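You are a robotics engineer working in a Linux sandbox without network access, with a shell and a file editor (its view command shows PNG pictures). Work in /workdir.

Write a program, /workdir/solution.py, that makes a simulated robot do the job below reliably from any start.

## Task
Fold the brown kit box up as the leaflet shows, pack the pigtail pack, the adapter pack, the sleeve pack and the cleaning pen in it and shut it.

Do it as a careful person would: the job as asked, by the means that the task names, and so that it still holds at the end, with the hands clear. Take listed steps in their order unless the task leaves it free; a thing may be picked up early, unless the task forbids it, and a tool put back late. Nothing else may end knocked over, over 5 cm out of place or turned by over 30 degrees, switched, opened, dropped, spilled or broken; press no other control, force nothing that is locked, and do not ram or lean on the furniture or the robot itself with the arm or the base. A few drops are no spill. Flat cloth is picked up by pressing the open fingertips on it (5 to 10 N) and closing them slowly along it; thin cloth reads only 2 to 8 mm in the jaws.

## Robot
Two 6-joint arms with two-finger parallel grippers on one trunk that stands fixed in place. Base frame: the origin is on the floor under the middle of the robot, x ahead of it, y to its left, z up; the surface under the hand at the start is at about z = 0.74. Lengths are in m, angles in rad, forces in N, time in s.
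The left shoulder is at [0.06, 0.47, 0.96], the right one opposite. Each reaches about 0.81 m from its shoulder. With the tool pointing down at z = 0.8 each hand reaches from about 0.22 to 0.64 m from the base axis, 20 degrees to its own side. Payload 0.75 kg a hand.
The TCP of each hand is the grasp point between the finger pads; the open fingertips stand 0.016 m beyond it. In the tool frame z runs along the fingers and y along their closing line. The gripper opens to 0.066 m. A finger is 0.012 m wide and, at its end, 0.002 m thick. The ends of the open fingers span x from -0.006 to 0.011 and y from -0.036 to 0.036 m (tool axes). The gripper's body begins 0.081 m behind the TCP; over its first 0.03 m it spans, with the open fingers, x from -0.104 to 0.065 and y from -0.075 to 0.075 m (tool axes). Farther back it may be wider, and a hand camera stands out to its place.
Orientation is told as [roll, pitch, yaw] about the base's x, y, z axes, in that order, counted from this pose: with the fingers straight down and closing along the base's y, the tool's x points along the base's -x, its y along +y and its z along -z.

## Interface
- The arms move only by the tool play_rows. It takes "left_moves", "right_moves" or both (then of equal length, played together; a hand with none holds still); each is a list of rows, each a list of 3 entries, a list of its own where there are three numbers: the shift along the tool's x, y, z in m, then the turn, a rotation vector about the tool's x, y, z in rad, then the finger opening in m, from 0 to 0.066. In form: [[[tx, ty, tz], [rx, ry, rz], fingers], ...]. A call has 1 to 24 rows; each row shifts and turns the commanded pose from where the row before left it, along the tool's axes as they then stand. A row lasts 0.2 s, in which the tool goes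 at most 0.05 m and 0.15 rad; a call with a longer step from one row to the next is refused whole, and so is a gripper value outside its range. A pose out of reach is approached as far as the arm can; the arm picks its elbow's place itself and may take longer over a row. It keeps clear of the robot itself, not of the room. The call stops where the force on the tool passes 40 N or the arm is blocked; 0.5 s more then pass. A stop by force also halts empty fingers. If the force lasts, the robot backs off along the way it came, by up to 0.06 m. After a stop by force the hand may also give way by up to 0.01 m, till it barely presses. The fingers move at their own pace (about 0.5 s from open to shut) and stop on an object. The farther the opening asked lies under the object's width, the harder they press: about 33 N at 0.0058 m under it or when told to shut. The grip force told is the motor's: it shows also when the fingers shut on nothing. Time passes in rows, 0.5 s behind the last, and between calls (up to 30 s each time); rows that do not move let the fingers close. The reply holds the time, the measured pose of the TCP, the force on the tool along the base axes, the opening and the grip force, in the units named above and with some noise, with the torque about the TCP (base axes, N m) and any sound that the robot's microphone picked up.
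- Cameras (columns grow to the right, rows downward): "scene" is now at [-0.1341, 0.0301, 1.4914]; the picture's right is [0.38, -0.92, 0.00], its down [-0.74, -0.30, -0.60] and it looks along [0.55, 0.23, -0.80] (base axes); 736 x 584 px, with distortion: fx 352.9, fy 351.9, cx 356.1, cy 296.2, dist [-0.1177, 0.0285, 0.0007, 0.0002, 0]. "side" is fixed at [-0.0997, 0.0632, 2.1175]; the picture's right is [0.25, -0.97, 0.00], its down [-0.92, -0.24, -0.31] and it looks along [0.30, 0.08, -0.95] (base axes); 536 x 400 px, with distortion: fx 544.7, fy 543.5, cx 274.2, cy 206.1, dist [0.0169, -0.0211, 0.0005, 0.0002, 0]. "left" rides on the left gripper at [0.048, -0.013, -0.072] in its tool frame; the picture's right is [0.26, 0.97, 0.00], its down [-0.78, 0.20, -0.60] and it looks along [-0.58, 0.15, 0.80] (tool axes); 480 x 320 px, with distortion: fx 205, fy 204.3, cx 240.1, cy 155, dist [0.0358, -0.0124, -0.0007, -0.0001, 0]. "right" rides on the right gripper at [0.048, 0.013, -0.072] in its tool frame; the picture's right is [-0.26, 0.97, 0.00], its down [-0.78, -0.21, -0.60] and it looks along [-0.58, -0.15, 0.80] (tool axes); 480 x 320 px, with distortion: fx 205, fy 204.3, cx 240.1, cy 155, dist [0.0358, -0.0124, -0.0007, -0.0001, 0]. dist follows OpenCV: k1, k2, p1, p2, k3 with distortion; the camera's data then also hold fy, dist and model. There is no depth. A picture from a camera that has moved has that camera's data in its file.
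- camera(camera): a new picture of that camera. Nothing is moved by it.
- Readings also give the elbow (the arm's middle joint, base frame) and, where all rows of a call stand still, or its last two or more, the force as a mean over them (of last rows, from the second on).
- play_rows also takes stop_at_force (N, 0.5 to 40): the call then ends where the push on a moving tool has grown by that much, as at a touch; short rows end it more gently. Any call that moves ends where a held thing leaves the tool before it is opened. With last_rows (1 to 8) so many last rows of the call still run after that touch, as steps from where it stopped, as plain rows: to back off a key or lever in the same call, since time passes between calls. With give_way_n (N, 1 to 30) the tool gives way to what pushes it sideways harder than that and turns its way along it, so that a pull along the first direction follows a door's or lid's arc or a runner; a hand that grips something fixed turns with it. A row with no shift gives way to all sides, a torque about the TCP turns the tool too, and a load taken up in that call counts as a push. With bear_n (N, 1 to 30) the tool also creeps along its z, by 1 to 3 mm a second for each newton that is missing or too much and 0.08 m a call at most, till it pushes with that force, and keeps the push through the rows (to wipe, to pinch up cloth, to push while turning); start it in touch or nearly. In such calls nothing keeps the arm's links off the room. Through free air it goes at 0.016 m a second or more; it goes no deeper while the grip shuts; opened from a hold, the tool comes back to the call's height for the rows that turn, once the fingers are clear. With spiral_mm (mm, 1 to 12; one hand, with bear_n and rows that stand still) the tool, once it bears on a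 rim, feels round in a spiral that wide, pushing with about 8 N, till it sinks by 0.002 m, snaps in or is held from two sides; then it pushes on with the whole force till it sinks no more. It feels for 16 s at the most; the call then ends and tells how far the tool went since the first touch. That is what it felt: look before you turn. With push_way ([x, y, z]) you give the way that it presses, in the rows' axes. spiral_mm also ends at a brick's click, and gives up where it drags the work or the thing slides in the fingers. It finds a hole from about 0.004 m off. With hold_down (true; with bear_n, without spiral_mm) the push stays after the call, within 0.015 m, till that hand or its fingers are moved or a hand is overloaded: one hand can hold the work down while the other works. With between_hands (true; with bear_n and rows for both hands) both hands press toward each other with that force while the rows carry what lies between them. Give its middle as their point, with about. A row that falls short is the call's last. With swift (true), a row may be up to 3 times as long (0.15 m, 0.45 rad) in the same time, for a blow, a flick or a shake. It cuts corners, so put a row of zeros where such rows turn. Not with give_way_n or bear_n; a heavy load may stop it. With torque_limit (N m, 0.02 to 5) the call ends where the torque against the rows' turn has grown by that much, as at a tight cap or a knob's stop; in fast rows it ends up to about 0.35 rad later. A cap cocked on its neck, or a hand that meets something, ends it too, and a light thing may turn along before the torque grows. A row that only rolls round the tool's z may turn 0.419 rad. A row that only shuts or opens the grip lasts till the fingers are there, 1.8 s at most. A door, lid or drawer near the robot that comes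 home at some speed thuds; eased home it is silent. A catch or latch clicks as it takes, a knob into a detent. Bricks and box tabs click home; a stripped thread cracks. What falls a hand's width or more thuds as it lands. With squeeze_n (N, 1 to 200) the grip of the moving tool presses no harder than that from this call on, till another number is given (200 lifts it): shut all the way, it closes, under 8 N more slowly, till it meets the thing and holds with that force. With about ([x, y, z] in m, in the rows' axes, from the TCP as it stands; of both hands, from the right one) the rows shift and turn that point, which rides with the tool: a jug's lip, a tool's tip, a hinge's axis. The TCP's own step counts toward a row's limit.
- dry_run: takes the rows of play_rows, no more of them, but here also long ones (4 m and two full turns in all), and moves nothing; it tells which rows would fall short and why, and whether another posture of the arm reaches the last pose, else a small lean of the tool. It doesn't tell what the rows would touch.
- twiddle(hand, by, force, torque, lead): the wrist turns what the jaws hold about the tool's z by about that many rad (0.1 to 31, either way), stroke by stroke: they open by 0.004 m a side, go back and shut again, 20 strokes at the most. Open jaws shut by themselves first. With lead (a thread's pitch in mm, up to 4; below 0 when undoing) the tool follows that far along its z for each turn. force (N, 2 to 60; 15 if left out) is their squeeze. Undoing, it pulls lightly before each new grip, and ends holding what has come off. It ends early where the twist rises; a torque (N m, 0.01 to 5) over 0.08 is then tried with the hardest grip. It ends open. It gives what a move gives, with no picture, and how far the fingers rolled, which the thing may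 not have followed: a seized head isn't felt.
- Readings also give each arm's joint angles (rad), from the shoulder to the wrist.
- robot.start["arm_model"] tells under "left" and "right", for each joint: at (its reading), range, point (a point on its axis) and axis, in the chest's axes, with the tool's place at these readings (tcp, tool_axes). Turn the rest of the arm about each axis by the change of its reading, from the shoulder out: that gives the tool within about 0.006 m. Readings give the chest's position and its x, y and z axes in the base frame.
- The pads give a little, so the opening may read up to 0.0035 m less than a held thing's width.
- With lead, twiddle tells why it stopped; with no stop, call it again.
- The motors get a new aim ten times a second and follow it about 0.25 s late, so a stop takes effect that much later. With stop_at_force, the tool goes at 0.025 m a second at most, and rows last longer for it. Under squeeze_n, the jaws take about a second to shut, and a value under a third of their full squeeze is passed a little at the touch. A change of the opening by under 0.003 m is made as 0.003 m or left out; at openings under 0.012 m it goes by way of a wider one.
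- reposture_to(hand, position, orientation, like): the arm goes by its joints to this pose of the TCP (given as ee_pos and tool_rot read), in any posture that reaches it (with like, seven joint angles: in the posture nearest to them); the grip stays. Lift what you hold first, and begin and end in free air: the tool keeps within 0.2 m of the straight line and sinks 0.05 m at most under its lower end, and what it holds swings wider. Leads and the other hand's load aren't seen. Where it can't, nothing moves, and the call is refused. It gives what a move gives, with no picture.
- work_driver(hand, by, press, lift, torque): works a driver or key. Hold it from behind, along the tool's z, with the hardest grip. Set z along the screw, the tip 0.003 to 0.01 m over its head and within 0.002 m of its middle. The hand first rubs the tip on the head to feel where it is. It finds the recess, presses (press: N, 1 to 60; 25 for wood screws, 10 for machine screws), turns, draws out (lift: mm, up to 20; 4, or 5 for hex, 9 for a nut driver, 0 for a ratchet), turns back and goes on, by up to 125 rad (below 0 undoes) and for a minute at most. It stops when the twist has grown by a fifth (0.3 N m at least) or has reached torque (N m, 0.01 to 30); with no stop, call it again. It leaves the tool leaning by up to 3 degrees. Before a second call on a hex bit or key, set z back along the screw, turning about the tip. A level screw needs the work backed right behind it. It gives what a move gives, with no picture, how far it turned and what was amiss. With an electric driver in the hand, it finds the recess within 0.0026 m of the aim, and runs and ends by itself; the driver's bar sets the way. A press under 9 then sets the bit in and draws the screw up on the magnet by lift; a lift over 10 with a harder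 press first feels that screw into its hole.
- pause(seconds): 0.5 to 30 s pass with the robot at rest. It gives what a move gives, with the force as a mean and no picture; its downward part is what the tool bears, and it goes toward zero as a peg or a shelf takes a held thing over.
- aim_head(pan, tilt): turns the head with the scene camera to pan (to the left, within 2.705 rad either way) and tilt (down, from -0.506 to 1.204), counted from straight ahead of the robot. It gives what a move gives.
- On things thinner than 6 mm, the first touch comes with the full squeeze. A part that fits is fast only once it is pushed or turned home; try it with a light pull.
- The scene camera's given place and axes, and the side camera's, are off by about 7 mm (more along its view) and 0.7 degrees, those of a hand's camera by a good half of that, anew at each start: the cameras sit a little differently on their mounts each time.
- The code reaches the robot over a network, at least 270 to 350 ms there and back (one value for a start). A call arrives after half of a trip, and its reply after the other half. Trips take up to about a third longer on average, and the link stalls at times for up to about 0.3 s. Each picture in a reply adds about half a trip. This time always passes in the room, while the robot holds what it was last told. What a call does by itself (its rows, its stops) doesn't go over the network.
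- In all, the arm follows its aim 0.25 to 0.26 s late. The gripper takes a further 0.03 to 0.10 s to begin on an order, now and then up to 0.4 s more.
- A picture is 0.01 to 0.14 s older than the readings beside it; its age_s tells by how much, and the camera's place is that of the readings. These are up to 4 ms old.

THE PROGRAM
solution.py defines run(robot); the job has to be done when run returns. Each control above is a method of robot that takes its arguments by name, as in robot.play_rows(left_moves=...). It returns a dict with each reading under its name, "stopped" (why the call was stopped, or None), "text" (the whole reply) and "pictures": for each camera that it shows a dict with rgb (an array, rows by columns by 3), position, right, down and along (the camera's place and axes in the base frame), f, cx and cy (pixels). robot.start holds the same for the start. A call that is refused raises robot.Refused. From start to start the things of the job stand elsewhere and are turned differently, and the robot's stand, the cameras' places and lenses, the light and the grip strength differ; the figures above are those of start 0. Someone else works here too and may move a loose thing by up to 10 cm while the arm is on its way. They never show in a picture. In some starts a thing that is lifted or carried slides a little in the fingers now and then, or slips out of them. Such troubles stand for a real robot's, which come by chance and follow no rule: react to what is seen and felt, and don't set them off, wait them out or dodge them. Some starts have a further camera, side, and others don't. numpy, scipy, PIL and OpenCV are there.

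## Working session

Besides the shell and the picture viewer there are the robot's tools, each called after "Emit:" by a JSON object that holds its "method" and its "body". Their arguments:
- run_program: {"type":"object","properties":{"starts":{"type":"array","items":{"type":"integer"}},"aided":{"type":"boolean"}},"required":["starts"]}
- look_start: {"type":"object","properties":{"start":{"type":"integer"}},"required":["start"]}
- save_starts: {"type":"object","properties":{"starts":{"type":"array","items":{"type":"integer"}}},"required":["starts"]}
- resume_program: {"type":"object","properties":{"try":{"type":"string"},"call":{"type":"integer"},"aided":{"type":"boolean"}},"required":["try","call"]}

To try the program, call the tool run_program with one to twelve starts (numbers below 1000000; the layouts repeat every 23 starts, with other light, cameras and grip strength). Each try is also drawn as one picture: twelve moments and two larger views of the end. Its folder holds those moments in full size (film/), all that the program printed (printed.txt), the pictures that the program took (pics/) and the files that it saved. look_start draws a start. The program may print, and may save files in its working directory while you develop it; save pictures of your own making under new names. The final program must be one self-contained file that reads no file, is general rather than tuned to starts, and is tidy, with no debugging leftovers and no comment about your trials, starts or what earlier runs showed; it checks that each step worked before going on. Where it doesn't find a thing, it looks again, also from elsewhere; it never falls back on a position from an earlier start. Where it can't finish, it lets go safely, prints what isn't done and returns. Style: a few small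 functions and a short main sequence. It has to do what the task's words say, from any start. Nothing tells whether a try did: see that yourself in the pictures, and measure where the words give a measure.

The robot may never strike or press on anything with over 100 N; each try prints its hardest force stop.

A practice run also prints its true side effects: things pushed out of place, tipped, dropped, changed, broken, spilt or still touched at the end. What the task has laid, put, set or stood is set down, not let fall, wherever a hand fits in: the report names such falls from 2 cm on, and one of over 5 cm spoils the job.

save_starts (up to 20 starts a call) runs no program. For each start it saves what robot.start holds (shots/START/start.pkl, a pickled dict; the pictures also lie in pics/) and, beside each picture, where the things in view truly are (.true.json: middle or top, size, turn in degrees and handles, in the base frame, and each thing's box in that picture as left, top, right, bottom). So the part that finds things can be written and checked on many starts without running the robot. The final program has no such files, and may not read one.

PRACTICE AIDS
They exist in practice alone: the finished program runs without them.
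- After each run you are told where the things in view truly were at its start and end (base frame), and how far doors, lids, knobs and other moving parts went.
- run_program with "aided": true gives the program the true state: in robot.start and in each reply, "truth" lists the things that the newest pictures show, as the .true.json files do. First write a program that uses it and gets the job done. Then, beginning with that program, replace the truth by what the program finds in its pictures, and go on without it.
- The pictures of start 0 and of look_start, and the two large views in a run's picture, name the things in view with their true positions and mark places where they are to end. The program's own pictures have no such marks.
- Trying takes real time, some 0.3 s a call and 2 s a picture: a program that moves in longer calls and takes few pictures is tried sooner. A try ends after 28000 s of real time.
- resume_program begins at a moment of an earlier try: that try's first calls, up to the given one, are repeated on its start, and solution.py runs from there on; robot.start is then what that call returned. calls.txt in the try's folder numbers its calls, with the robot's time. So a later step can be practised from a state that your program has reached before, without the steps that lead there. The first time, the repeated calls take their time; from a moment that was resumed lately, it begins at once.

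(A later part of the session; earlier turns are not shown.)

```bash
cd /workdir; ls; ls src dev; wc -l src/*; cat src/10_geom.py src/20_arm.py
```

```text
dev
mk.py
pics
runs
shots
solution.py
src
start0
dev:
a.png
b.png
core.py
cp.sh
e1.py
e10.py
e11.py
e12.py
e13.py
e14.py
e15.py
e16.py
e17.py
e18.py
e19.py
e2.py
e20.py
e3.py
e4.py
e5.py
e6.py
e7.py
e8.py
e9.py
ears7.pkl
fake.py
fits7.pkl
geo.py
h.py
held7.pkl
k.py
lay.py
layouts.png
left7.pkl
lib0.py
m.py
mv.py
near7.pkl
ov.py
ov0.png
ov1.png
raised7.pkl
reach.py
rig7.pkl
right7.pkl
sides7.pkl
t.py
tail.sh
u.py
v.py
x.py
y.py

src:
05_debug.py
10_geom.py
20_arm.py
30_view.py
40_blank.py
45_box.py
50_survey.py
60_fold.py
   46 src/05_debug.py
   77 src/10_geom.py
  195 src/20_arm.py
   47 src/30_view.py
  165 src/40_blank.py
   99 src/45_box.py
   48 src/50_survey.py
  141 src/60_fold.py
  818 total
from functools import partial
from typing import NamedTuple

import cv2
import numpy as np
from scipy.ndimage import map_coordinates
from scipy.optimize import least_squares
from scipy.spatial.transform import Rotation

TABLE = 0.74
CARD = 0.003
OPEN = 0.066
TIP = 0.017  # from the TCP to the fingertips
X, Y, Z = np.eye(3)


class Failed(Exception):
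    """A step that did not work."""


# ---------------------------------------------------------------- geometry

def turn(vector):
    return cv2.Rodrigues(np.asarray(vector, float))[0]


def turn_of(rotation):
    return Rotation.from_matrix(rotation).as_rotvec()


def frame(rotation=np.eye(3), position=(0, 0, 0)):
    pose = np.eye(4)
    pose[:3, :3], pose[:3, 3] = rotation, position
    return pose


def nudge(six):
    """The pose of a rotation vector and a shift."""
    return frame(turn(six[:3]), six[3:])


def between(a, b):
    """Rotation vector and shift from pose a to pose b, in the axes of a."""
    step = np.linalg.solve(a, b)
    return np.r_[turn_of(step[:3, :3]), step[:3, 3]]


def hinge(axis, point, angle):
    rotation = turn(np.asarray(axis) * angle)
    return frame(rotation, point - rotation @ point)


def on_table(x, y, yaw):
    return frame(turn(Z * yaw), (x, y, TABLE))


def place(pose, points):
    return np.asarray(points) @ pose[:3, :3].T + pose[:3, 3]


def unit(v):
    return v / (np.linalg.norm(v, axis=-1, keepdims=True) + 1e-12)


def heading(degrees):
    return np.array([np.cos(np.radians(degrees)), np.sin(np.radians(degrees)), 0])


def tool(spin=0, lean=0, toward=0):
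    """Fingers down, spun about the vertical, then leant so that they point toward a bearing (degrees)."""
    leaning = turn(np.cross(heading(toward), Z) * np.radians(lean))
    return leaning @ turn(Z * np.radians(spin)) @ np.diag([-1.0, 1, -1])


def tip_at(point, rotation, side=0.0):
    """The tool pose that puts the fingertips (or a point aside of them along tool y) at a point."""
    return frame(rotation, np.asarray(point) - rotation @ (0, side, TIP))


# ---------------------------------------------------------------- arms

JOINTS = [0, 1, 3, 4, 5, 6]
SLACK = np.array([2.9, 11.3, 7.3, 2.5, 3.5, 2]) * 1e-3  # how far each joint trails its command
STIFFNESS = np.array([43, 265, 227, 78, 37, 10.4])  # N m per rad


class Mark(NamedTuple):
    """A true tool pose, the force that the fingertips are to put on things there, and the opening."""
    pose: np.ndarray
    push: np.ndarray = np.zeros(3)
    grip: float = None

    def toward(self, other, part):
        step = between(self.pose, other.pose)
        grip = None if other.grip is None else self.grip + (other.grip - self.grip) * part
        return Mark(self.pose @ nudge(step * part), self.push + (other.push - self.push) * part, grip)


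class Arm:
    """One arm's kinematics, with the errors of its readings and what it was last told."""

    def __init__(self, name, reading):
        model = reading["arm_model"][name]
        chest = np.array(reading["chest position"])
        self.name = name
        self.axes = unit(np.array(model["axis"])[JOINTS])
        self.points = np.array(model["point"])[JOINTS] + chest
        self.rest = np.array(model["at"])[JOINTS]
        self.limits = np.array(model["range"])[JOINTS]
        self.home = frame(turn(turn_of(np.transpose(model["tool_axes"]))), model["tcp"] + chest)
        self.offset = np.zeros(6)
        self.grip = OPEN
        self.read(reading)
        self.mount = np.linalg.solve(self.read_pose, camera_pose(reading["pictures"][name]))
        self.restart()

    def chain(self, q):
        """The tool's pose, the joints' axes and a point on each."""
        pose, axes, points = np.eye(4), [], []
        for axis, point, angle in zip(self.axes, self.points, q - self.rest):
            axes.append(pose[:3, :3] @ axis)
            points.append(place(pose, point))
            pose = pose @ hinge(axis, point, angle)
        return pose @ self.home, np.array(axes), np.array(points)

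    def solve(self, pose, q):
        """The joint angles near q for a tool pose, or None."""
        for _ in range(40):
            now, axes, points = self.chain(q)
            miss = np.r_[turn_of(pose[:3, :3] @ now[:3, :3].T), pose[:3, 3] - now[:3, 3]]
            if np.abs(miss).max() < 2e-5:
                return q
            jac = np.c_[axes, np.cross(axes, now[:3, 3] - points)].T
            step = np.linalg.solve(jac.T @ jac + 1e-6 * np.eye(6), jac.T @ miss)
            q = q + step * min(1, 0.4 / np.abs(step).max())
        return None

    def read(self, reading):
        rotation = Rotation.from_euler("xyz", reading[self.name + "_tool_rot"]).as_matrix()
        self.read_pose = frame(rotation @ tool(), reading[self.name + "_ee_pos"])
        self.q = np.array(reading[self.name + "_joint angles"])[JOINTS]
        finer = self.solve(self.read_pose, self.q)
        if finer is not None and np.abs(finer - self.q).max() < 0.02:
            self.q = finer
        self.force = np.array(reading[self.name + "_force"])
        self.width = reading[self.name + "_grip_width"]

    def restart(self):
        """The commanded pose is the measured one: at the start and after a stop."""
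        self.command, self.aim = self.chain(self.q)[0], self.q
        self.slack, self.bend = np.zeros((2, 6))
        self.push = np.zeros(3)

    @property
    def pose(self):
        """Where the tool truly is."""
        return self.chain(self.q + self.offset)[0]

    @property
    def goal(self):
        """Where the tool is meant to be."""
        return self.chain(self.aim + self.offset)[0]

    def within_limits(self, q):
        return q is not None and np.all(np.abs(q - self.offset - self.limits.mean(1)) < np.ptp(self.limits, axis=1) / 2 - 0.04)

    def posture(self, pose):
        """The true joint angles for a tool pose with the wrist unflipped, or None."""
        for spin in (0, 2, -2):
            q = self.solve(pose, np.r_[self.rest[:3], 0, 1.2, spin])
            if q is not None:
                q[5] = (q[5] + np.pi) % (2 * np.pi) - np.pi
                if self.within_limits(q) and q[4] > 0:
                    return q
        return None

    def plan(self, marks, step):
        """Joint readings, pushes and openings, row by row, on straight lines through marks."""
        last, q, path = Mark(self.goal, self.push, self.grip), self.aim + self.offset, []
        for mark in marks:
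            mark = mark if isinstance(mark, Mark) else Mark(mark)
            mark = mark._replace(grip=last.grip if mark.grip is None else mark.grip)
            turning, shift = np.linalg.norm(between(last.pose, mark.pose).reshape(2, 3), axis=1)
            if turning > 1.5 and self.posture(mark.pose) is not None:
                path += [(joints, mark.push, mark.grip) for joints in self.swing(q, self.posture(mark.pose))]
                last, q = mark, path[-1][0] + self.offset
                continue
            count = 1 + int(max(shift / step, turning / min(0.12, 16 * step), np.linalg.norm(mark.push - last.push) / 3.1))
            for part in np.arange(1, count + 1) / count:
                now = last.toward(mark, part)
                q = self.solve(now.pose, q)
                if not self.within_limits(q):
                    raise Failed(f"the {self.name} hand does not reach {mark.pose[:3, 3].round(3)}")
                path.append((q - self.offset, now.push, now.grip))
            last = mark
        return path or [(self.aim, self.push, self.grip)]

    def swing(self, q, end):
        """Rows for a wide turn in free air: it goes by the joints, so that the wrist turns the right way round."""
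        for count in range(8, 80, 2):
            path = np.linspace(q, end, count + 1)
            steps = np.array([between(self.chain(a)[0], self.chain(b)[0]) for a, b in zip(path, path[1:])])
            if np.linalg.norm(steps.reshape(-1, 2, 3) / [[0.135], [0.04]], axis=2).max() < 1:
                break
        return path[1:] - self.offset

    def row(self, q, push, grip):
        """The row that takes the joints to q, led by their slack, by the shoulder's sag and by what a push bends them."""
        pose, axes, points = self.chain(q)
        levers = np.cross(axes, place(pose, Z * TIP) - points)
        bend = levers @ push / STIFFNESS
        self.slack = np.clip(self.slack + (q + bend - self.aim - self.bend) / 0.003, -1, 1)
        self.bend, self.push, self.grip = bend, push, grip
        lead = self.slack * SLACK
        reach = np.linalg.norm(place(pose, Z * -0.1)[:2] - points[1, :2])
        lead[1] += (reach - 0.37) * (0.03 * self.slack[1] - 0.047) - 0.003
        command = self.chain(q + bend + lead)[0]
        step = between(self.command, command)
        step *= min(1, 0.049 / (np.linalg.norm(step[3:]) + 1e-9), 0.149 / (np.linalg.norm(step[:3]) + 1e-9))
        self.command, self.aim = self.command @ nudge(step), q
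        return [step[3:].tolist(), step[:3].tolist(), float(self.grip)]


class Rig:
    """The robot: its two arms, its cameras and what is known of the box."""

    def __init__(self, robot):
        self.robot = robot
        self.left, self.right = self.arms = [Arm(name, robot.start) for name in ("left", "right")]
        self.head_error = np.eye(4)
        self.box, self.folds = None, {}
        self.heard = ""

    def note(self, reply):
        self.reply = reply
        self.heard += reply["text"]
        for arm in self.arms:
            arm.read(reply)
        return reply

    def move(self, paths, step=0.035, wait=0, **options):
        """Take each arm through its poses. Tells whether the way was gone without a stop."""
        plans = {arm: arm.plan(marks, step) for arm, marks in paths.items()}
        count = max(map(len, plans.values())) + wait
        for first in range(0, count, 24):
            rows = {arm.name + "_moves": [arm.row(*plan[min(k, len(plan) - 1)]) for k in range(first, min(first + 24, count))]
                    for arm, plan in plans.items()}
            reply = self.note(self.robot.play_rows(**rows, **options))
            log(self, rows, options)
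            if reply["stopped"] or "out of reach" in reply["text"]:
                holding = {arm: [Mark(arm.goal, arm.push)] for arm in self.arms if arm not in plans and arm.push.any()}
                for arm in self.arms if reply["stopped"] else plans:
                    arm.restart()
                if holding and reply["stopped"]:
                    self.move(holding, 0.004)
                    self.reply = reply
                return False
        return True

    def go(self, arm, *poses, grip=None, step=0.035, wait=0):
        """Move one arm through free air."""
        arm.grip = arm.grip if grip is None else grip
        if not self.move({arm: poses}, step, wait):
            raise Failed(f"the {arm.name} hand was stopped on its way: {self.reply['stopped']}")

    def look(self, arm=None):
        """A picture from a hand, or from the head."""
        name = arm.name if arm else "scene"
        picture = self.robot.camera(camera=name)["pictures"][name]
        if arm:
            return View(picture, arm.pose @ arm.mount, arm)
        return View(picture, camera_pose(picture) @ self.head_error)
```

```bash
cd /workdir; cat src/60_fold.py dev/h.py; cat dev/e20.py
```

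```text
# ---------------------------------------------------------------- moves about the box (lengths in mm, angles in degrees)

def cos(degrees):
    return np.cos(np.radians(degrees))


def sin(degrees):
    return np.sin(np.radians(degrees))


def spot(base, point, rotation, side=0.0):
    """The tool pose with the fingertips, or a point aside of them, at a point of a frame."""
    return base @ tip_at(np.divide(point, 1000), rotation, side / 1000)


def pushing(pose, base, force, grip=None):
    return Mark(pose, base[:3, :3] @ force, grip)


def raised(pose, height):
    """The pose straight above, with the fingertips at least so high over the table."""
    return frame(pose[:3, :3], pose[:3, 3] + Z * max(0, TABLE + height / 1000 - place(pose, Z * TIP)[2]))


def hop(rig, arm, pose, grip, height=85):
    """Go up, over and down to a pose."""
    rig.go(arm, raised(arm.goal, height))
    rig.go(arm, raised(pose, height), raised(pose, height - 30), raised(pose, 30), pose, grip=grip)


def work(rig, arm, marks, step, **options):
    if not rig.move({arm: marks}, step / 1000, **options):
        raise Failed(f"the {arm.name} hand was stopped: {rig.reply['stopped']}")


def hold(rig, arm, x, y, force=20):
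    """Press the card on the table with shut fingertips, the hand leaning toward its own side."""
    rotation = tool(-10, 38, 80) if arm is rig.right else tool(0, 28, -90)
    hop(rig, arm, spot(rig.box, (x, y, 16), rotation), 0)
    press(rig, arm, spot(rig.box, (x, y, 6), rotation), force)


def press(rig, arm, pose, force):
    work(rig, arm, [Mark(pose, arm.push), Mark(pose, -force * Z)], 4)


def slide(rig, holds, target, force=16):
    """Press fingertips on the card and drag the box toward a pose; holds maps an arm to its point and its rotation."""
    marks, way = {}, between(rig.box, target)
    for arm, (point, rotation) in holds.items():
        hop(rig, arm, spot(rig.box, (*point, 16), rotation), 0)
        start = spot(rig.box, (*point, 4.5), rotation)
        press(rig, arm, start, force)
        tips = np.array([place(rig.box @ nudge(way * part), np.r_[point, 4.5] / 1000) for part in np.linspace(0, 1, 5)])
        marks[arm] = [Mark(tip_at(tip, start[:3, :3]), force * (0.3 * unit(ahead) - Z)) for tip, ahead in zip(tips, np.gradient(tips, axis=0))]
    far = max(np.linalg.norm(m[-1][0][:3, 3] - m[0][0][:3, 3]) for m in marks.values())
    if not rig.move({arm: [blend(m, part) for part in np.linspace(0, 1, 2 + int(far / 0.008))] for arm, m in marks.items()}, wait=2):
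        raise Failed("the box could not be slid")
    rig.box = target
    debug('slid', [(1000 * place(np.linalg.solve(target, a.pose), Z * TIP) - (*holds[a][0], 0)).round(1) for a in holds], [a.force for a in holds])
    for arm in holds:
        let_go(rig, arm)


def blend(marks, part):
    """The mark at a part of the way through evenly spaced marks."""
    k, rest = divmod(min(part, 0.9999) * (len(marks) - 1), 1)
    return marks[int(k)].toward(marks[int(k) + 1], rest)


def let_go(rig, arm):
    work(rig, arm, [arm.goal, raised(arm.goal, 15)], 6)


def crease_frame(rig, name, along):
    """The frame on the table under a flat panel's hinge, with x across the panel."""
    _, point, bearing, _ = PANELS[name]
    return rig.box @ frame(turn(Z * np.radians(bearing)), np.r_[point, 0] / 1000) @ frame(position=Y * along / 1000)


def finger(base, spin, x, z, lean=8, push=(0, 0, 0), grip=66, outer=1):
    """The mark for the outer (or the inner) fingertip at a point of a crease's frame, pointing toward the hinge."""
    rotation = tool(spin, lean, 180)
    return pushing(spot(base, (x, 0, z), rotation, outer * grip / 2 * np.sign(rotation[0, 1])), base, push, grip / 1000)


def lift_edge(rig, arm, base, width, spin, angle=48, force=6):
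    """Press a fingertip against a flat panel's edge and carry the edge up, so that the crease sets a little."""
    mark = partial(finger, base, spin)
    hop(rig, arm, mark(width + 10, 9).pose, OPEN)
    work(rig, arm, [mark(width + 9, 0, 8, (0, 0, -4)), mark(width, 0, 8, (-1, 0, -4)), mark(width - 1, 0, 8, (-force, 0, -3))], 3)
    x, _, z = 1000 * place(np.linalg.solve(base, arm.pose), (0, 0.033 * np.sign(tool(spin)[0, 1]), TIP))
    snap(rig, 'edge', arm, base)
    radius = lambda a: width - 1 - a / 16
    work(rig, arm, [mark(x - width + radius(a) * cos(a), z + radius(a) * sin(a), 8, (-force * cos(a), 0, -force * sin(a)))
                    for a in np.linspace(0, angle, 9)], 8)
    snap(rig, 'lifted', arm, base)
    work(rig, arm, [mark(width + 10, 28)], 10)


def push_over(rig, arm, base, width, spin, angle, last_lean=8):
    """Get a finger under a lifted panel and push it round its hinge."""
    mark = partial(finger, base, spin)

    def under(a, force=3):
        lean = 8 + (last_lean - 8) * a / angle
        slope, depth, way = max(a, 90 - lean), min(8 + a / 16, 13), max(a, 90)
        x, z = width * cos(a) + 1.5 * sin(a) - depth * cos(slope), 1.5 + width * sin(a) - 1.5 * cos(a) - depth * sin(slope)
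        return mark(x, max(z, -1), lean, (-force * sin(way), 0, force * cos(way)))

    work(rig, arm, [mark(width + 8, 8), mark(width + 7, 0, 8, (0, 0, -2)), mark(width - 2, 0, 8, (-2, 0, -1))], 7, wait=1)
    snap(rig, 'under', arm, base)
    for part in np.array_split(np.linspace(4, angle, angle // 8), 3):
        work(rig, arm, [under(a) for a in part], 8, wait=1)
        snap(rig, 'folded %d' % part[-1], arm, base)
    work(rig, arm, [under(a, 0) for a in np.linspace(angle, 0.5 * angle, 6)] + [mark(width * cos(0.5 * angle) + 14, width - 12)], 12)


def fold_up(rig, arm, name, width, angle, spin, along=0):
    spin -= PANELS[name][2]
    lift_edge(rig, arm, crease_frame(rig, name, along), width, spin)
    push_over(rig, arm, crease_frame(rig, name, along), width, spin, angle)
    rig.folds[name] = 0.57 * (angle - 11)


def fold_ear(rig, arm, sx, sy):
    """Sweep an ear round with one finger, then squeeze it toward its side so that it stays in."""
    def behind(a, upright, gap, grip):
        up, inward = np.array([sx * cos(upright), 0, sin(upright)]), np.array([-sx * sin(upright), 0, cos(upright)])
        way, back = cos(a) * sy * Y + sin(a) * inward, sin(a) * sy * Y - cos(a) * inward
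        point = np.array([sx * 91.5, sy * 88.2, 1.5]) + 26 * up + 35 * way + gap * back
        return Mark(spot(rig.box, point, tool(sx * sy * min(a * 2 / 3, 90)), sy * grip / 2), grip=grip / 1000)

    hop(rig, arm, behind(0, 72, 27, 66).pose, OPEN)
    stages = np.array([(0, 72, 16, 66), (90, 72, 9, 62), (135, 78, 4, 40), (150, 86, 3, 26), (168, 90, 2, 13)])
    rig.move({arm: [behind(a, *(np.interp(a, stages[:, 0], s) for s in stages.T[1:])) for a in np.linspace(0, 168, 15)]}, 0.009, wait=1)
    work(rig, arm, [behind(140, 80, 5, 42), raised(behind(140, 80, 5, 42).pose, 70)], 8)
    tell(rig, 'left', arm, arm.name)
    rig.folds[("near" if sx < 0 else "far") + (" front ear" if sy < 0 else " back ear")] = 90
def B(rig,x,y,z): return place(rig.box,np.array([x,y,z])/1000)
def Rb(rig,*a): return rig.box[:3,:3]@tool(*a)
def where(rig,arm,side=0): return (place(np.linalg.inv(rig.box)@arm.pose,(0,side,TIP))*1000).round(1)
def say(rig,tag,arm,side=0,cam='scene'):
    s=truth_line(rig.robot.camera(camera=cam).get('truth')) if cam else ''
    debug('%4.0f'%rig.reply['time_s'],tag,s,where(rig,arm,side),'F',[(rig.box[:3,:3].T@a.force).round(0).tolist() for a in rig.arms],'w%.1f'%(arm.width*1000),(rig.reply['stopped'] or '')[:80],*[l for l in rig.reply['text'].split('\n') if 'sound' in l or 'heard' in l or 'reach' in l])
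def Fb(rig,*f): return rig.box[:3,:3]@np.array(f,float)
def ang(rig,cam='left'): return truth_line(rig.robot.camera(camera=cam).get('truth')).replace('tilt 0','')
def tips(arm,base): return [(place(np.linalg.inv(base)@arm.pose,(0,s*arm.width/2,TIP))*1000).round(1) for s in (-1,1)]
def run(robot):
    rig=load_rig(robot,BLOB)
    try: trial(rig,*rig.arms)
    except Failed as e: debug('FAILED',e)
def aside(rig,arm): rig.go(arm,raised(arm.goal,85),parked(arm))
def snap(rig,tag,arm,base=None,cams=('scene',)):
    T={}
    for c in cams+(arm.name,):
        for t in rig.robot.camera(camera=c).get('truth') or []: T[t['name']]=t
    base=rig.box if base is None else base
    s=' '.join(w for w in truth_line(list(T.values())).replace('tilt 0 ','').split(' ') if w.split('=')[0] not in globals().get('MUTE',()))
    debug('%4.0f'%rig.reply['time_s'],tag,s,*tips(arm,base),'F',(base[:3,:3].T@arm.force).round(0),'w%.1f'%(arm.width*1000),(rig.reply['stopped'] or '')[:80],*[l for l in rig.reply['text'].split('\n') if 'sound' in l or 'heard' in l or 'reach' in l])
MUTE=('LBe','RBe')
def trial(rig,L,R):
    hold(rig,L,0,45,20); locate(rig)
    top=lambda: crease_frame(rig,'front wall',0)@frame(position=X*.0565)
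    lift_edge(rig,R,top(),53.5,90,55); locate(rig)
    push_over(rig,R,top(),53.5,90,140,25)
    snap(rig,'set',R); rig.go(R,raised(R.goal,120),parked(R))
    rig.folds.update({'front wall':5,'wall top':30,'inner wall':35}); locate(rig,'front wall','inner wall')
    d=np.array([.36,.12,TABLE])-rig.box[:3,3]; p=L.goal; f=18*(.35*unit(d)-Z)
    work(rig,L,[Mark(p,f),Mark(frame(position=d)@p,f),Mark(frame(position=d)@p,-18*Z)],8)
    rig.box=frame(position=d)@rig.box; locate(rig,'front wall','inner wall')
    save_rig(rig,'near')
    roll(rig,L,R)
def roll(rig,L,R):
    base=crease_frame(rig,'front wall',0); mark=partial(finger,base,90)
    hop(rig,R,mark(95,10,35).pose,OPEN,110)
    work(rig,R,[mark(75,1,35),mark(60,1,35)],8,wait=1); snap(rig,'at',R,base)
    for part in ([(54,7,35),(47,19,35),(37,31,35)],[(25,40,38),(14,44,42)],[(2.5,45,48)]):
        work(rig,R,[mark(*p,(-2,0,0)) for p in part],8,wait=1); snap(rig,str(part[-1]),R,base)
    for part in ([(2,44,42,52),(2,40,32,50)],[(2,35,24,45),(2,30,16,38)],[(2,26,9,28),(2,24,3,19)],[(1.5,23,0,10)]):
        work(rig,R,[mark(*p[:3],(-2,0,0),p[3]) for p in part],8,wait=1); snap(rig,str(part[-1]),R,base)
    R.grip=0; rig.move({R:[R.goal]},wait=3); snap(rig,'shut',R,base)
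    R.grip=.03; rig.move({R:[R.goal]},wait=3); snap(rig,'open',R,base)
    rig.go(R,raised(R.goal,90),step=.015); aside(rig,R); let_go(rig,L); aside(rig,L);snap(rig,'end',R,base)
    save_rig(rig,'rolled')
```

```bash
cd /workdir; cat src/05_debug.py src/30_view.py src/45_box.py src/50_survey.py; cat dev/e12.py dev/e16.py dev/cp.sh dev/fake.py mk.py
```

```text
import pickle, os, time
import numpy as np
np.set_printoptions(suppress=True, linewidth=220, precision=4)
def debug(*a): print(*a, flush=True)
def plain(o):
    if isinstance(o, (list, tuple)): return [plain(i) for i in o]
    if isinstance(o, dict): return {k: plain(v) for k, v in o.items()}
    if type(o).__name__ == 'View': return dict(view=1, rgb=o.rgb, pose=o.pose, arm=o.arm.name if o.arm else None, q=o.q, f=o.focus[0], fy=o.focus[1], cx=o.centre[0], cy=o.centre[1], dist=o.dist)
    if type(o).__name__ == 'Arm': return dict(o.__dict__)
    return o
def keep(name, o): pickle.dump(plain(o), open(name + '.pkl', 'wb'))
SHORT = {'left side':'Ls','right side':'Rs','left front ear':'LFe','right front ear':'RFe','left back ear':'LBe','right back ear':'RBe','front wall':'FW','wall top':'WT','inner wall':'IW','back wall':'BW','lid':'Lid','left lid wing':'Lw','right lid wing':'Rw','lid flap':'Fl'}
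def truth_line(truth):
    out = []
    for t in truth or []:
        n = t['name'].replace('brown kit box', '').strip()
        if n == '': out.insert(0, 'box %s yaw %s tilt %s |' % (t['centre'], t['yaw'], t['tilt']))
        elif n in SHORT and abs(t['now']) > 0.6: out.append('%s=%.0f' % (SHORT[n], t['now']))
    return ' '.join(out)
def tell(rig, tag='', arm=None, cam='scene'):
    s = ''
    if cam:
        r = rig.robot.camera(camera=cam); s = truth_line(r.get('truth'))
    if arm:
        inv = np.linalg.inv(rig.box)
        s += '  tip %s goal %s F %s w %.1f' % ((place(inv @ arm.pose, (0, 0, TIP)) * 1000).round(1), (place(inv @ arm.goal, (0, 0, TIP)) * 1000).round(1), (inv[:3, :3] @ arm.force).round(0), arm.width * 1000)
    snd = [l for l in rig.reply['text'].split('\n') if 'sound' in l or 'heard' in l or 'reach' in l]
    debug('%5.0f' % rig.reply['time_s'], tag, s, (rig.reply['stopped'] or '')[:90], *snd)
def save_rig(rig, name='rig'):
    pickle.dump(dict(arms=[dict(a.__dict__) for a in rig.arms], rest={k: v for k, v in rig.__dict__.items() if k not in ('robot', 'arms', 'left', 'right')}), open(name + '.pkl', 'wb'))
    debug('saved', name, 'at time', rig.reply['time_s'])
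def load_rig(robot, blob):
    import base64, zlib
    d = pickle.loads(zlib.decompress(base64.b64decode(blob)))
    rig = Rig.__new__(Rig); rig.robot = robot; rig.folds = {}; rig.__dict__.update(d['rest'])
    rig.arms = [Arm.__new__(Arm) for _ in range(2)]
    for a, s in zip(rig.arms, d['arms']): a.__dict__.update(s)
    rig.left, rig.right = rig.arms
    for a in rig.arms:
        for k,n in (('bend',6),('trim',6),('push',3),('pushing',3)): a.__dict__.setdefault(k,np.zeros(n))
    return rig
def log(rig, rows, options):
    with open('moves.pkl', 'ab') as f:
        pickle.dump(dict(box=rig.box, t=rig.reply['time_s'], stopped=rig.reply['stopped'], text=rig.reply['text'], options=options, n={k: len(v) for k, v in rows.items()}, arms={a.name: dict(q=a.q, aim=a.aim, slack=a.slack, push=a.push, command=a.command, force=a.force, pose=a.pose) for a in rig.arms}), f)
def extra(rig):
    debug('   ', [l for l in rig.reply['text'].split('\n') if not any(l.startswith(p) for p in ('time_s', 'left_', 'right_', 'chest', 'head', 'left joints', 'right joints'))])


# ---------------------------------------------------------------- pictures

def camera_pose(picture):
    axes = np.transpose([picture["right"], picture["down"], picture["along"]])
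    return frame(turn(turn_of(axes)), picture["position"])


def sample(image, pixels, outside=0.0):
    return map_coordinates(image, [pixels[..., 1], pixels[..., 0]], order=1, cval=outside)


class View:
    """A picture, its camera's pose, how brown each pixel is and where the black robot hides the view."""

    def __init__(self, picture, pose, arm=None):
        self.rgb, self.pose, self.arm = picture["rgb"], pose, arm
        self.q = arm.q if arm else None
        self.focus = np.array([picture["f"], picture["fy"]])
        self.centre = np.array([picture["cx"], picture["cy"]])
        self.dist = np.array(picture["dist"], float)
        self.colour = cv2.GaussianBlur(self.rgb.astype(np.float32), (0, 0), 0.7)
        red, _, blue = self.colour.transpose(2, 0, 1)
        self.brown = (red - blue) / (red + blue + 12)
        self.red = np.ascontiguousarray(red)
        light = self.colour.max(2)
        dark = ((light < 0.4 * np.percentile(light, 85)) & (self.brown < 0.2) | (light < 22)).astype(np.uint8)
        dark = cv2.morphologyEx(dark, cv2.MORPH_OPEN, np.ones((5, 5), np.uint8))
        self.hidden = cv2.dilate(dark, np.ones((5, 5), np.uint8)).astype(np.float32)

    def project(self, points, pose=None):
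        pose = self.pose if pose is None else pose
        local = (points - pose[:3, 3]) @ pose[:3, :3]
        flat = local[..., :2] / np.maximum(local[..., 2:], 1e-3)
        r2 = np.minimum((flat ** 2).sum(-1, keepdims=True), 3)
        tangential = 2 * flat * (flat @ self.dist[[3, 2]])[..., None] + r2 * self.dist[[3, 2]]
        return (flat * (1 + self.dist[0] * r2 + self.dist[1] * r2 ** 2) + tangential) * self.focus + self.centre


def peak(response, offsets, least):
    """For each row of responses: whether it has a clear peak, and at which offset."""
    k = np.clip(response.argmax(1), 1, len(offsets) - 2)
    before, top, after = (response[np.arange(len(k)), k + i] for i in (-1, 0, 1))
    finer = np.clip((before - after) / np.minimum(2 * (before - 2 * top + after), -1e-6), -1, 1)
    clear = (top > least) & (np.minimum(before, after) > 0) & (top >= np.maximum(before, after))
    return clear, offsets[k] + finer * (offsets[1] - offsets[0])


# ---------------------------------------------------------------- the box as it is folded

def both(half):
    return half + [(-x, y) for x, y in half[::-1]]


def flat_panels():
    """Each panel's parent, a point of its hinge, the bearing in which it lies from there and its corners, in mm."""
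    panels = {
        "floor": (None, (0, 0), 0, both([(91.5, -91.5), (91.5, 91.5)])),
        "front wall": ("floor", (0, -91.5), -90, both([(91.5, -144.5), (91.5, -91.5)])),
        "wall top": ("front wall", (0, -144.5), -90, both([(87, -151.4), (88, -144.5)])),
        "inner wall": ("wall top", (0, -151.4), -90, both([(87, -201.5), (87, -151.4)])),
        "back wall": ("floor", (0, 91.6), 90, both([(91.5, 91.5), (91.5, 144.5)])),
        "lid": ("back wall", (0, 144.5), 90, both([(87.3, 144.5), (87.3, 318.3)])),
        "flap": ("lid", (0, 318.3), 90, both([(84, 318.3), (72, 362.5)]))}
    ear = np.array([(94.5, 88), (143, 88), (143, 127), (133, 147), (94.5, 147)])
    wing = np.array([(87.3, 150), (98, 154), (108, 162), (118, 175), (130.5, 200), (130.5, 295), (87.3, 308)])
    for name, s in (("near", -1), ("far", 1)):
        corners = np.array([(91.5, -88), (144.7, -88), (144.7, 88), (91.5, 88)])
        panels[name + " side"] = ("floor", (91.5 * s, 0), 90 - 90 * s, corners * (s, 1))
        panels[name + " front ear"] = (name + " side", (118 * s, -88.2), -90, ear * (s, -1))
        panels[name + " back ear"] = (name + " side", (118 * s, 88.2), 90, ear * (s, 1))
        panels[name + " wing"] = ("lid", (87.3 * s, 245), 90 - 90 * s, wing * (s, 1))
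    return panels


def slab(corners):
    """A panel's corners on both faces, and pairs of points along its rims, each a small step apart."""
    rim = [(a + s * unit(b - a), a + (s + 1) * unit(b - a)) for a, b in zip(np.array(corners), np.roll(corners, -1, 0))
           for s in np.arange(3, np.linalg.norm(b - a) - 2.5, 4)]
    return [np.vstack([np.insert(np.array(points, float), 2, z, axis=-1) for z in (0, 3)]) / 1000 for points in (corners, rim)]


PANELS = flat_panels()
SLABS = {name: slab(panel[3]) for name, panel in PANELS.items()}


def panel_poses(box, folds):
    """Where each panel is, given the folds' angles in degrees."""
    poses = {None: box}
    for name, (parent, point, bearing, _) in PANELS.items():
        poses[name] = poses[parent] @ hinge(heading(bearing - 90), np.r_[point, 1.5] / 1000, np.radians(folds.get(name, 0)))
    return poses


def draw_box(view, box, folds):
    """The pixels that the box covers."""
    mask, poses = np.zeros(view.brown.shape, np.uint8), panel_poses(box, folds)
    for name, (corners, _) in SLABS.items():
        cv2.fillConvexPoly(mask, cv2.convexHull((16 * view.project(place(poses[name], corners))).astype(np.int32)), 1, shift=4)
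    return mask.astype(np.float32)


def match_outline(view, box, folds, reach):
    """For each panel, the points of it on the box's outline, where they truly show, and the outline's normals there."""
    mask, poses, offsets, matches = draw_box(view, box, folds), panel_poses(box, folds), np.arange(-reach, reach + 0.1, 0.5), {}
    for name, (corners, rim) in SLABS.items():
        pixels, ahead = view.project(place(poses[name], rim)).transpose(1, 0, 2)
        across = unit(ahead - pixels)[:, ::-1] * (1, -1)
        hull = view.project(place(poses[name], corners))
        across *= np.sign(((pixels - hull.mean(0)) * across).sum(1, keepdims=True))
        outermost = ((hull - pixels[:, None]) * across[:, None]).sum(2).max(1) < 0.1
        free = outermost & (sample(mask, pixels + 2.5 * across, 1) + sample(mask, pixels + 5 * across, 1) == 0)
        line, side = pixels[:, None] + offsets[:, None] * across[:, None], 1.5 * across[:, None]
        step = sample(view.brown, line - side) - sample(view.brown, line + side)
        step[sample(view.hidden, line - side, 1) + sample(view.hidden, line + side, 1) > 0] = 0
        clear, offset = peak(step, offsets, 0.06)
        matches[name] = np.c_[rim[:, 0], pixels + offset[:, None] * across, across][free & clear]
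    return matches


def fit_box(views, box, folds, loose, reaches=(10, 6, 3, 2)):
    """Fit the box's place and the loose folds to its outline; also tells how many points of the outline fit."""
    def unpack(x):
        return box @ frame(turn(Z * x[2]), (x[0], x[1], 0)), {**folds, **{n: folds.get(n, 0) + a for n, a in zip(loose, x[3:])}}

    def residuals(x):
        poses = panel_poses(*unpack(x))
        return np.concatenate([misses(view, np.linalg.solve(poses[name], view.pose), found)
                               for view, match in zip(views, matches) for name, found in match.items() if len(found)] + [x / spread])

    spread = np.r_[0.02, 0.02, 0.1, [10] * len(loose)]
    x = np.zeros(len(spread))
    for reach in reaches:
        matches = [match_outline(view, *unpack(x), reach) for view in views]
        fit = least_squares(residuals, x, x_scale=spread, loss="soft_l1" if reach > 5 else "cauchy", f_scale=max(reach / 6, 0.5))
        x = fit.x
    return *unpack(x), int((np.abs(fit.fun[:-len(x)]) < 1).sum())


def locate(rig, *loose):
    """Look where the box is."""
    view = rig.look()
    rig.box, rig.folds, count = fit_box([view], rig.box, rig.folds, loose)
    debug("located", rig.box[:3, 3], np.degrees(turn_of(rig.box[:3, :3])[2]).round(1), {n: round(rig.folds[n]) for n in loose}, count)
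    tell(rig, 'truth')


# ---------------------------------------------------------------- survey

def parked(arm):
    side = 1 if arm.name == "left" else -1
    return frame(tool(-30 * side), (0.26, 0.36 * side, 1.08))


def park(rig):
    for arm in rig.arms:
        arm.grip = OPEN
    rig.move({arm: [parked(arm)] for arm in rig.arms})


def survey_poses(arm, box):
    """Tool poses from which a hand sees much of the blank."""
    x = np.clip(box[0, 3], 0.33, 0.38)
    if arm.name == "left":
        y = np.clip(box[1, 3], 0.1, 0.22)
        spots = [(-0.06, 0.1, 0.93, 0, 10, 180), (-0.07, -0.04, 0.87, 0, 0, 0), (0, 0.04, 0.85, -80, 0, 0),
                 (0.01, -0.02, 0.85, -100, 15, 180), (0, -0.03, 0.88, 20, 25, -90), (0.02, -0.06, 0.86, 75, 20, -60)]
    else:
        y = np.clip(box[1, 3], 0.0, 0.14)
        spots = [(-0.06, -0.12, 0.93, 20, 10, 120), (-0.07, -0.09, 0.87, 0, 15, 70), (0, -0.2, 0.86, 80, 5, 90),
                 (0, -0.14, 0.83, 100, 25, 70), (0.01, -0.1, 0.87, 40, 25, 110), (0.01, -0.08, 0.86, -60, 30, 65)]
    return [frame(tool(*spot[3:]), (x + spot[0], y + spot[1], spot[2])) for spot in spots]


def survey(rig):
    """Find the blank and calibrate both arms on it."""
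    park(rig)
    rig.note(rig.robot.aim_head(pan=0.1, tilt=0.95))
    head = rig.look()
    rig.box = find_blank(head)
    if rig.box is None:
        raise Failed("the blank was not found")
    debug("blank", rig.box[:3, 3], np.degrees(turn_of(rig.box[:3, :3])[2]))
    views = []
    for arm in rig.arms:
        for pose in survey_poses(arm, rig.box):
            rig.go(arm, pose, wait=1)
            views.append(rig.look(arm))
        rig.go(arm, frame(tool(), parked(arm)[:3, 3] * (1, 0.7, 0.95)), parked(arm))
    keep("survey", (head, views, rig.box, rig.arms))
    if not calibrate(rig, head, views):
        raise Failed("the arms could not be calibrated")
    debug("blank", rig.box[:3, 3], np.degrees(turn_of(rig.box[:3, :3])[2]))
def aside(rig,arm): rig.go(arm,raised(arm.goal,85),parked(arm))
def shift(rig,x,y,*loose):
    for _ in range(3):
        if np.hypot(rig.box[0,3]-x,rig.box[1,3]-y)<.005: return
        slide(rig,{rig.left:((0,0),tool())},frame(rig.box[:3,:3],(x,y,TABLE)))
        aside(rig,rig.left); locate(rig,*loose)
def trial(rig,L,R):
    locate(rig)
    fold_up(rig,L,'far side',53.2,132,90,20)
    aside(rig,L); let_go(rig,R); aside(rig,R); locate(rig,'far side')
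    shift(rig,.398,.195,'far side')
    hold(rig,R,0,-72,20); locate(rig,'far side')
    fold_up(rig,L,'near side',53.2,132,90,-20)
    aside(rig,L); let_go(rig,R); aside(rig,R); locate(rig,'far side','near side')
    shift(rig,.36,.195,'far side','near side')
    hold(rig,R,0,-178,14)
    locate(rig,'near side','far side')
    save_rig(rig,'sides')
    for sy in (-1,1):
        for sx in (-1,1):
            fold_ear(rig,L,sx,sy)
    aside(rig,L); let_go(rig,R); aside(rig,R); locate(rig,'near side','far side')
    save_rig(rig,'ears')
MUTE=('LBe','RBe')
def trial(rig,L,R):
    hold(rig,L,0,45,20); locate(rig)
    base=crease_frame(rig,'front wall',0)
    lift_edge(rig,R,base@frame(position=X*.0565),53.5,90,60)
    def mark(x,z,lean,push=(0,0,0),grip=66):
        rotation=tool(90,lean,180)
        return pushing(spot(base,(x,0,z),rotation,grip/2*np.sign(rotation[0,1])),base,push,grip/1000)
    work(rig,R,[mark(116,20,18),mark(112,3,18)],12)
    for part in ([(100,3,18),(91,25,20),(76,45,22)],[(55,60,24),(25,72,29)],[(2,75,33),(-18,73,36)]):
        work(rig,R,[mark(*p,(-3,0,0),np.interp(p[0],(0,40),(46,66))) for p in part],8,wait=1); snap(rig,str(part[-1]),R,base)
    work(rig,R,[mark(20,72,30),mark(70,70,20),mark(70,120,20)],12); snap(rig,'left',R,base)
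    aside(rig,R)
    save_rig(rig,'raised')
#!/bin/bash
# cp.sh name : copy the newest run's rig and tell the call to resume at
d=$(ls -d /workdir/runs/* | tail -1); cp $d/$1.pkl /workdir/dev/$1${d##*start}.pkl
t=$(grep "saved $1 at" $d/printed.txt | awk '{print $5}'); echo $d; grep " $t s" $d/calls.txt
#!/usr/bin/env python3
"""run solution.py without a robot: only plans, and tells the closest approach to joint limits and to the platform"""
import sys,os,numpy as np
os.makedirs('/tmp/fake',exist_ok=True); os.chdir('/tmp/fake')
G={'__name__':'s'}; exec(compile(open('/workdir/solution.py').read(),'solution.py','exec'),G)
rows=[0]
def move(self,paths,step=0.035,wait=0,**o):
    n=0
    for arm,marks in paths.items():
        plan=arm.plan(marks,step); n=max(n,len(plan)); worst=9
        for q,p,g in plan:
            arm.row(q,p,g); c=arm.solve(arm.command,q)
            worst=min(worst,-1 if c is None else (np.ptp(arm.limits,axis=1)/2-np.abs(c-arm.limits.mean(1))).min())
        if worst<0.005: print('LIMIT',arm.name,round(worst,3),arm.goal[:3,3].round(3),sys._getframe(2).f_code.co_name,sys._getframe(2).f_lineno)
        arm.q=arm.aim; arm.width=arm.width if o.get('squeeze_n',200)<100 else arm.grip
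    rows[0]+=n+wait+4; self.reply=dict(self.reply,stopped=None)
    return True
G['Rig'].move=move; G['Rig'].settle=lambda *a:None
class Robot:
    def __getattr__(s,n): return lambda **k:{}
for n in ('tell','locate','save_rig','debug','say','snap','ang')+tuple(sys.argv[1:]): G[n]=lambda *a,**k:None
G['run'](Robot()); print('ok, about %d s'%(rows[0]*.2))
#!/usr/bin/env python3
"""mk.py experiment.py [rig.pkl]: build solution.py from src/ and an experiment"""
import sys,glob,base64,zlib,pickle
s=''.join(open(f).read() for f in sorted(glob.glob('/workdir/src/[0-8]*.py')))
if len(sys.argv)>2:
    d=pickle.load(open(sys.argv[2],'rb')); d['rest']['heard']=''; d['rest']['reply']['pictures']={}
    s+='\nBLOB=%r\n'%base64.b64encode(zlib.compress(pickle.dumps(d))).decode()
open('/workdir/dev/core.py','w').write(s)
s+=(open('/workdir/dev/h.py').read() if 'dev/' in sys.argv[1] else '')+open(sys.argv[1]).read()
open('/workdir/solution.py','w').write(s); compile(s,'s','exec')
```

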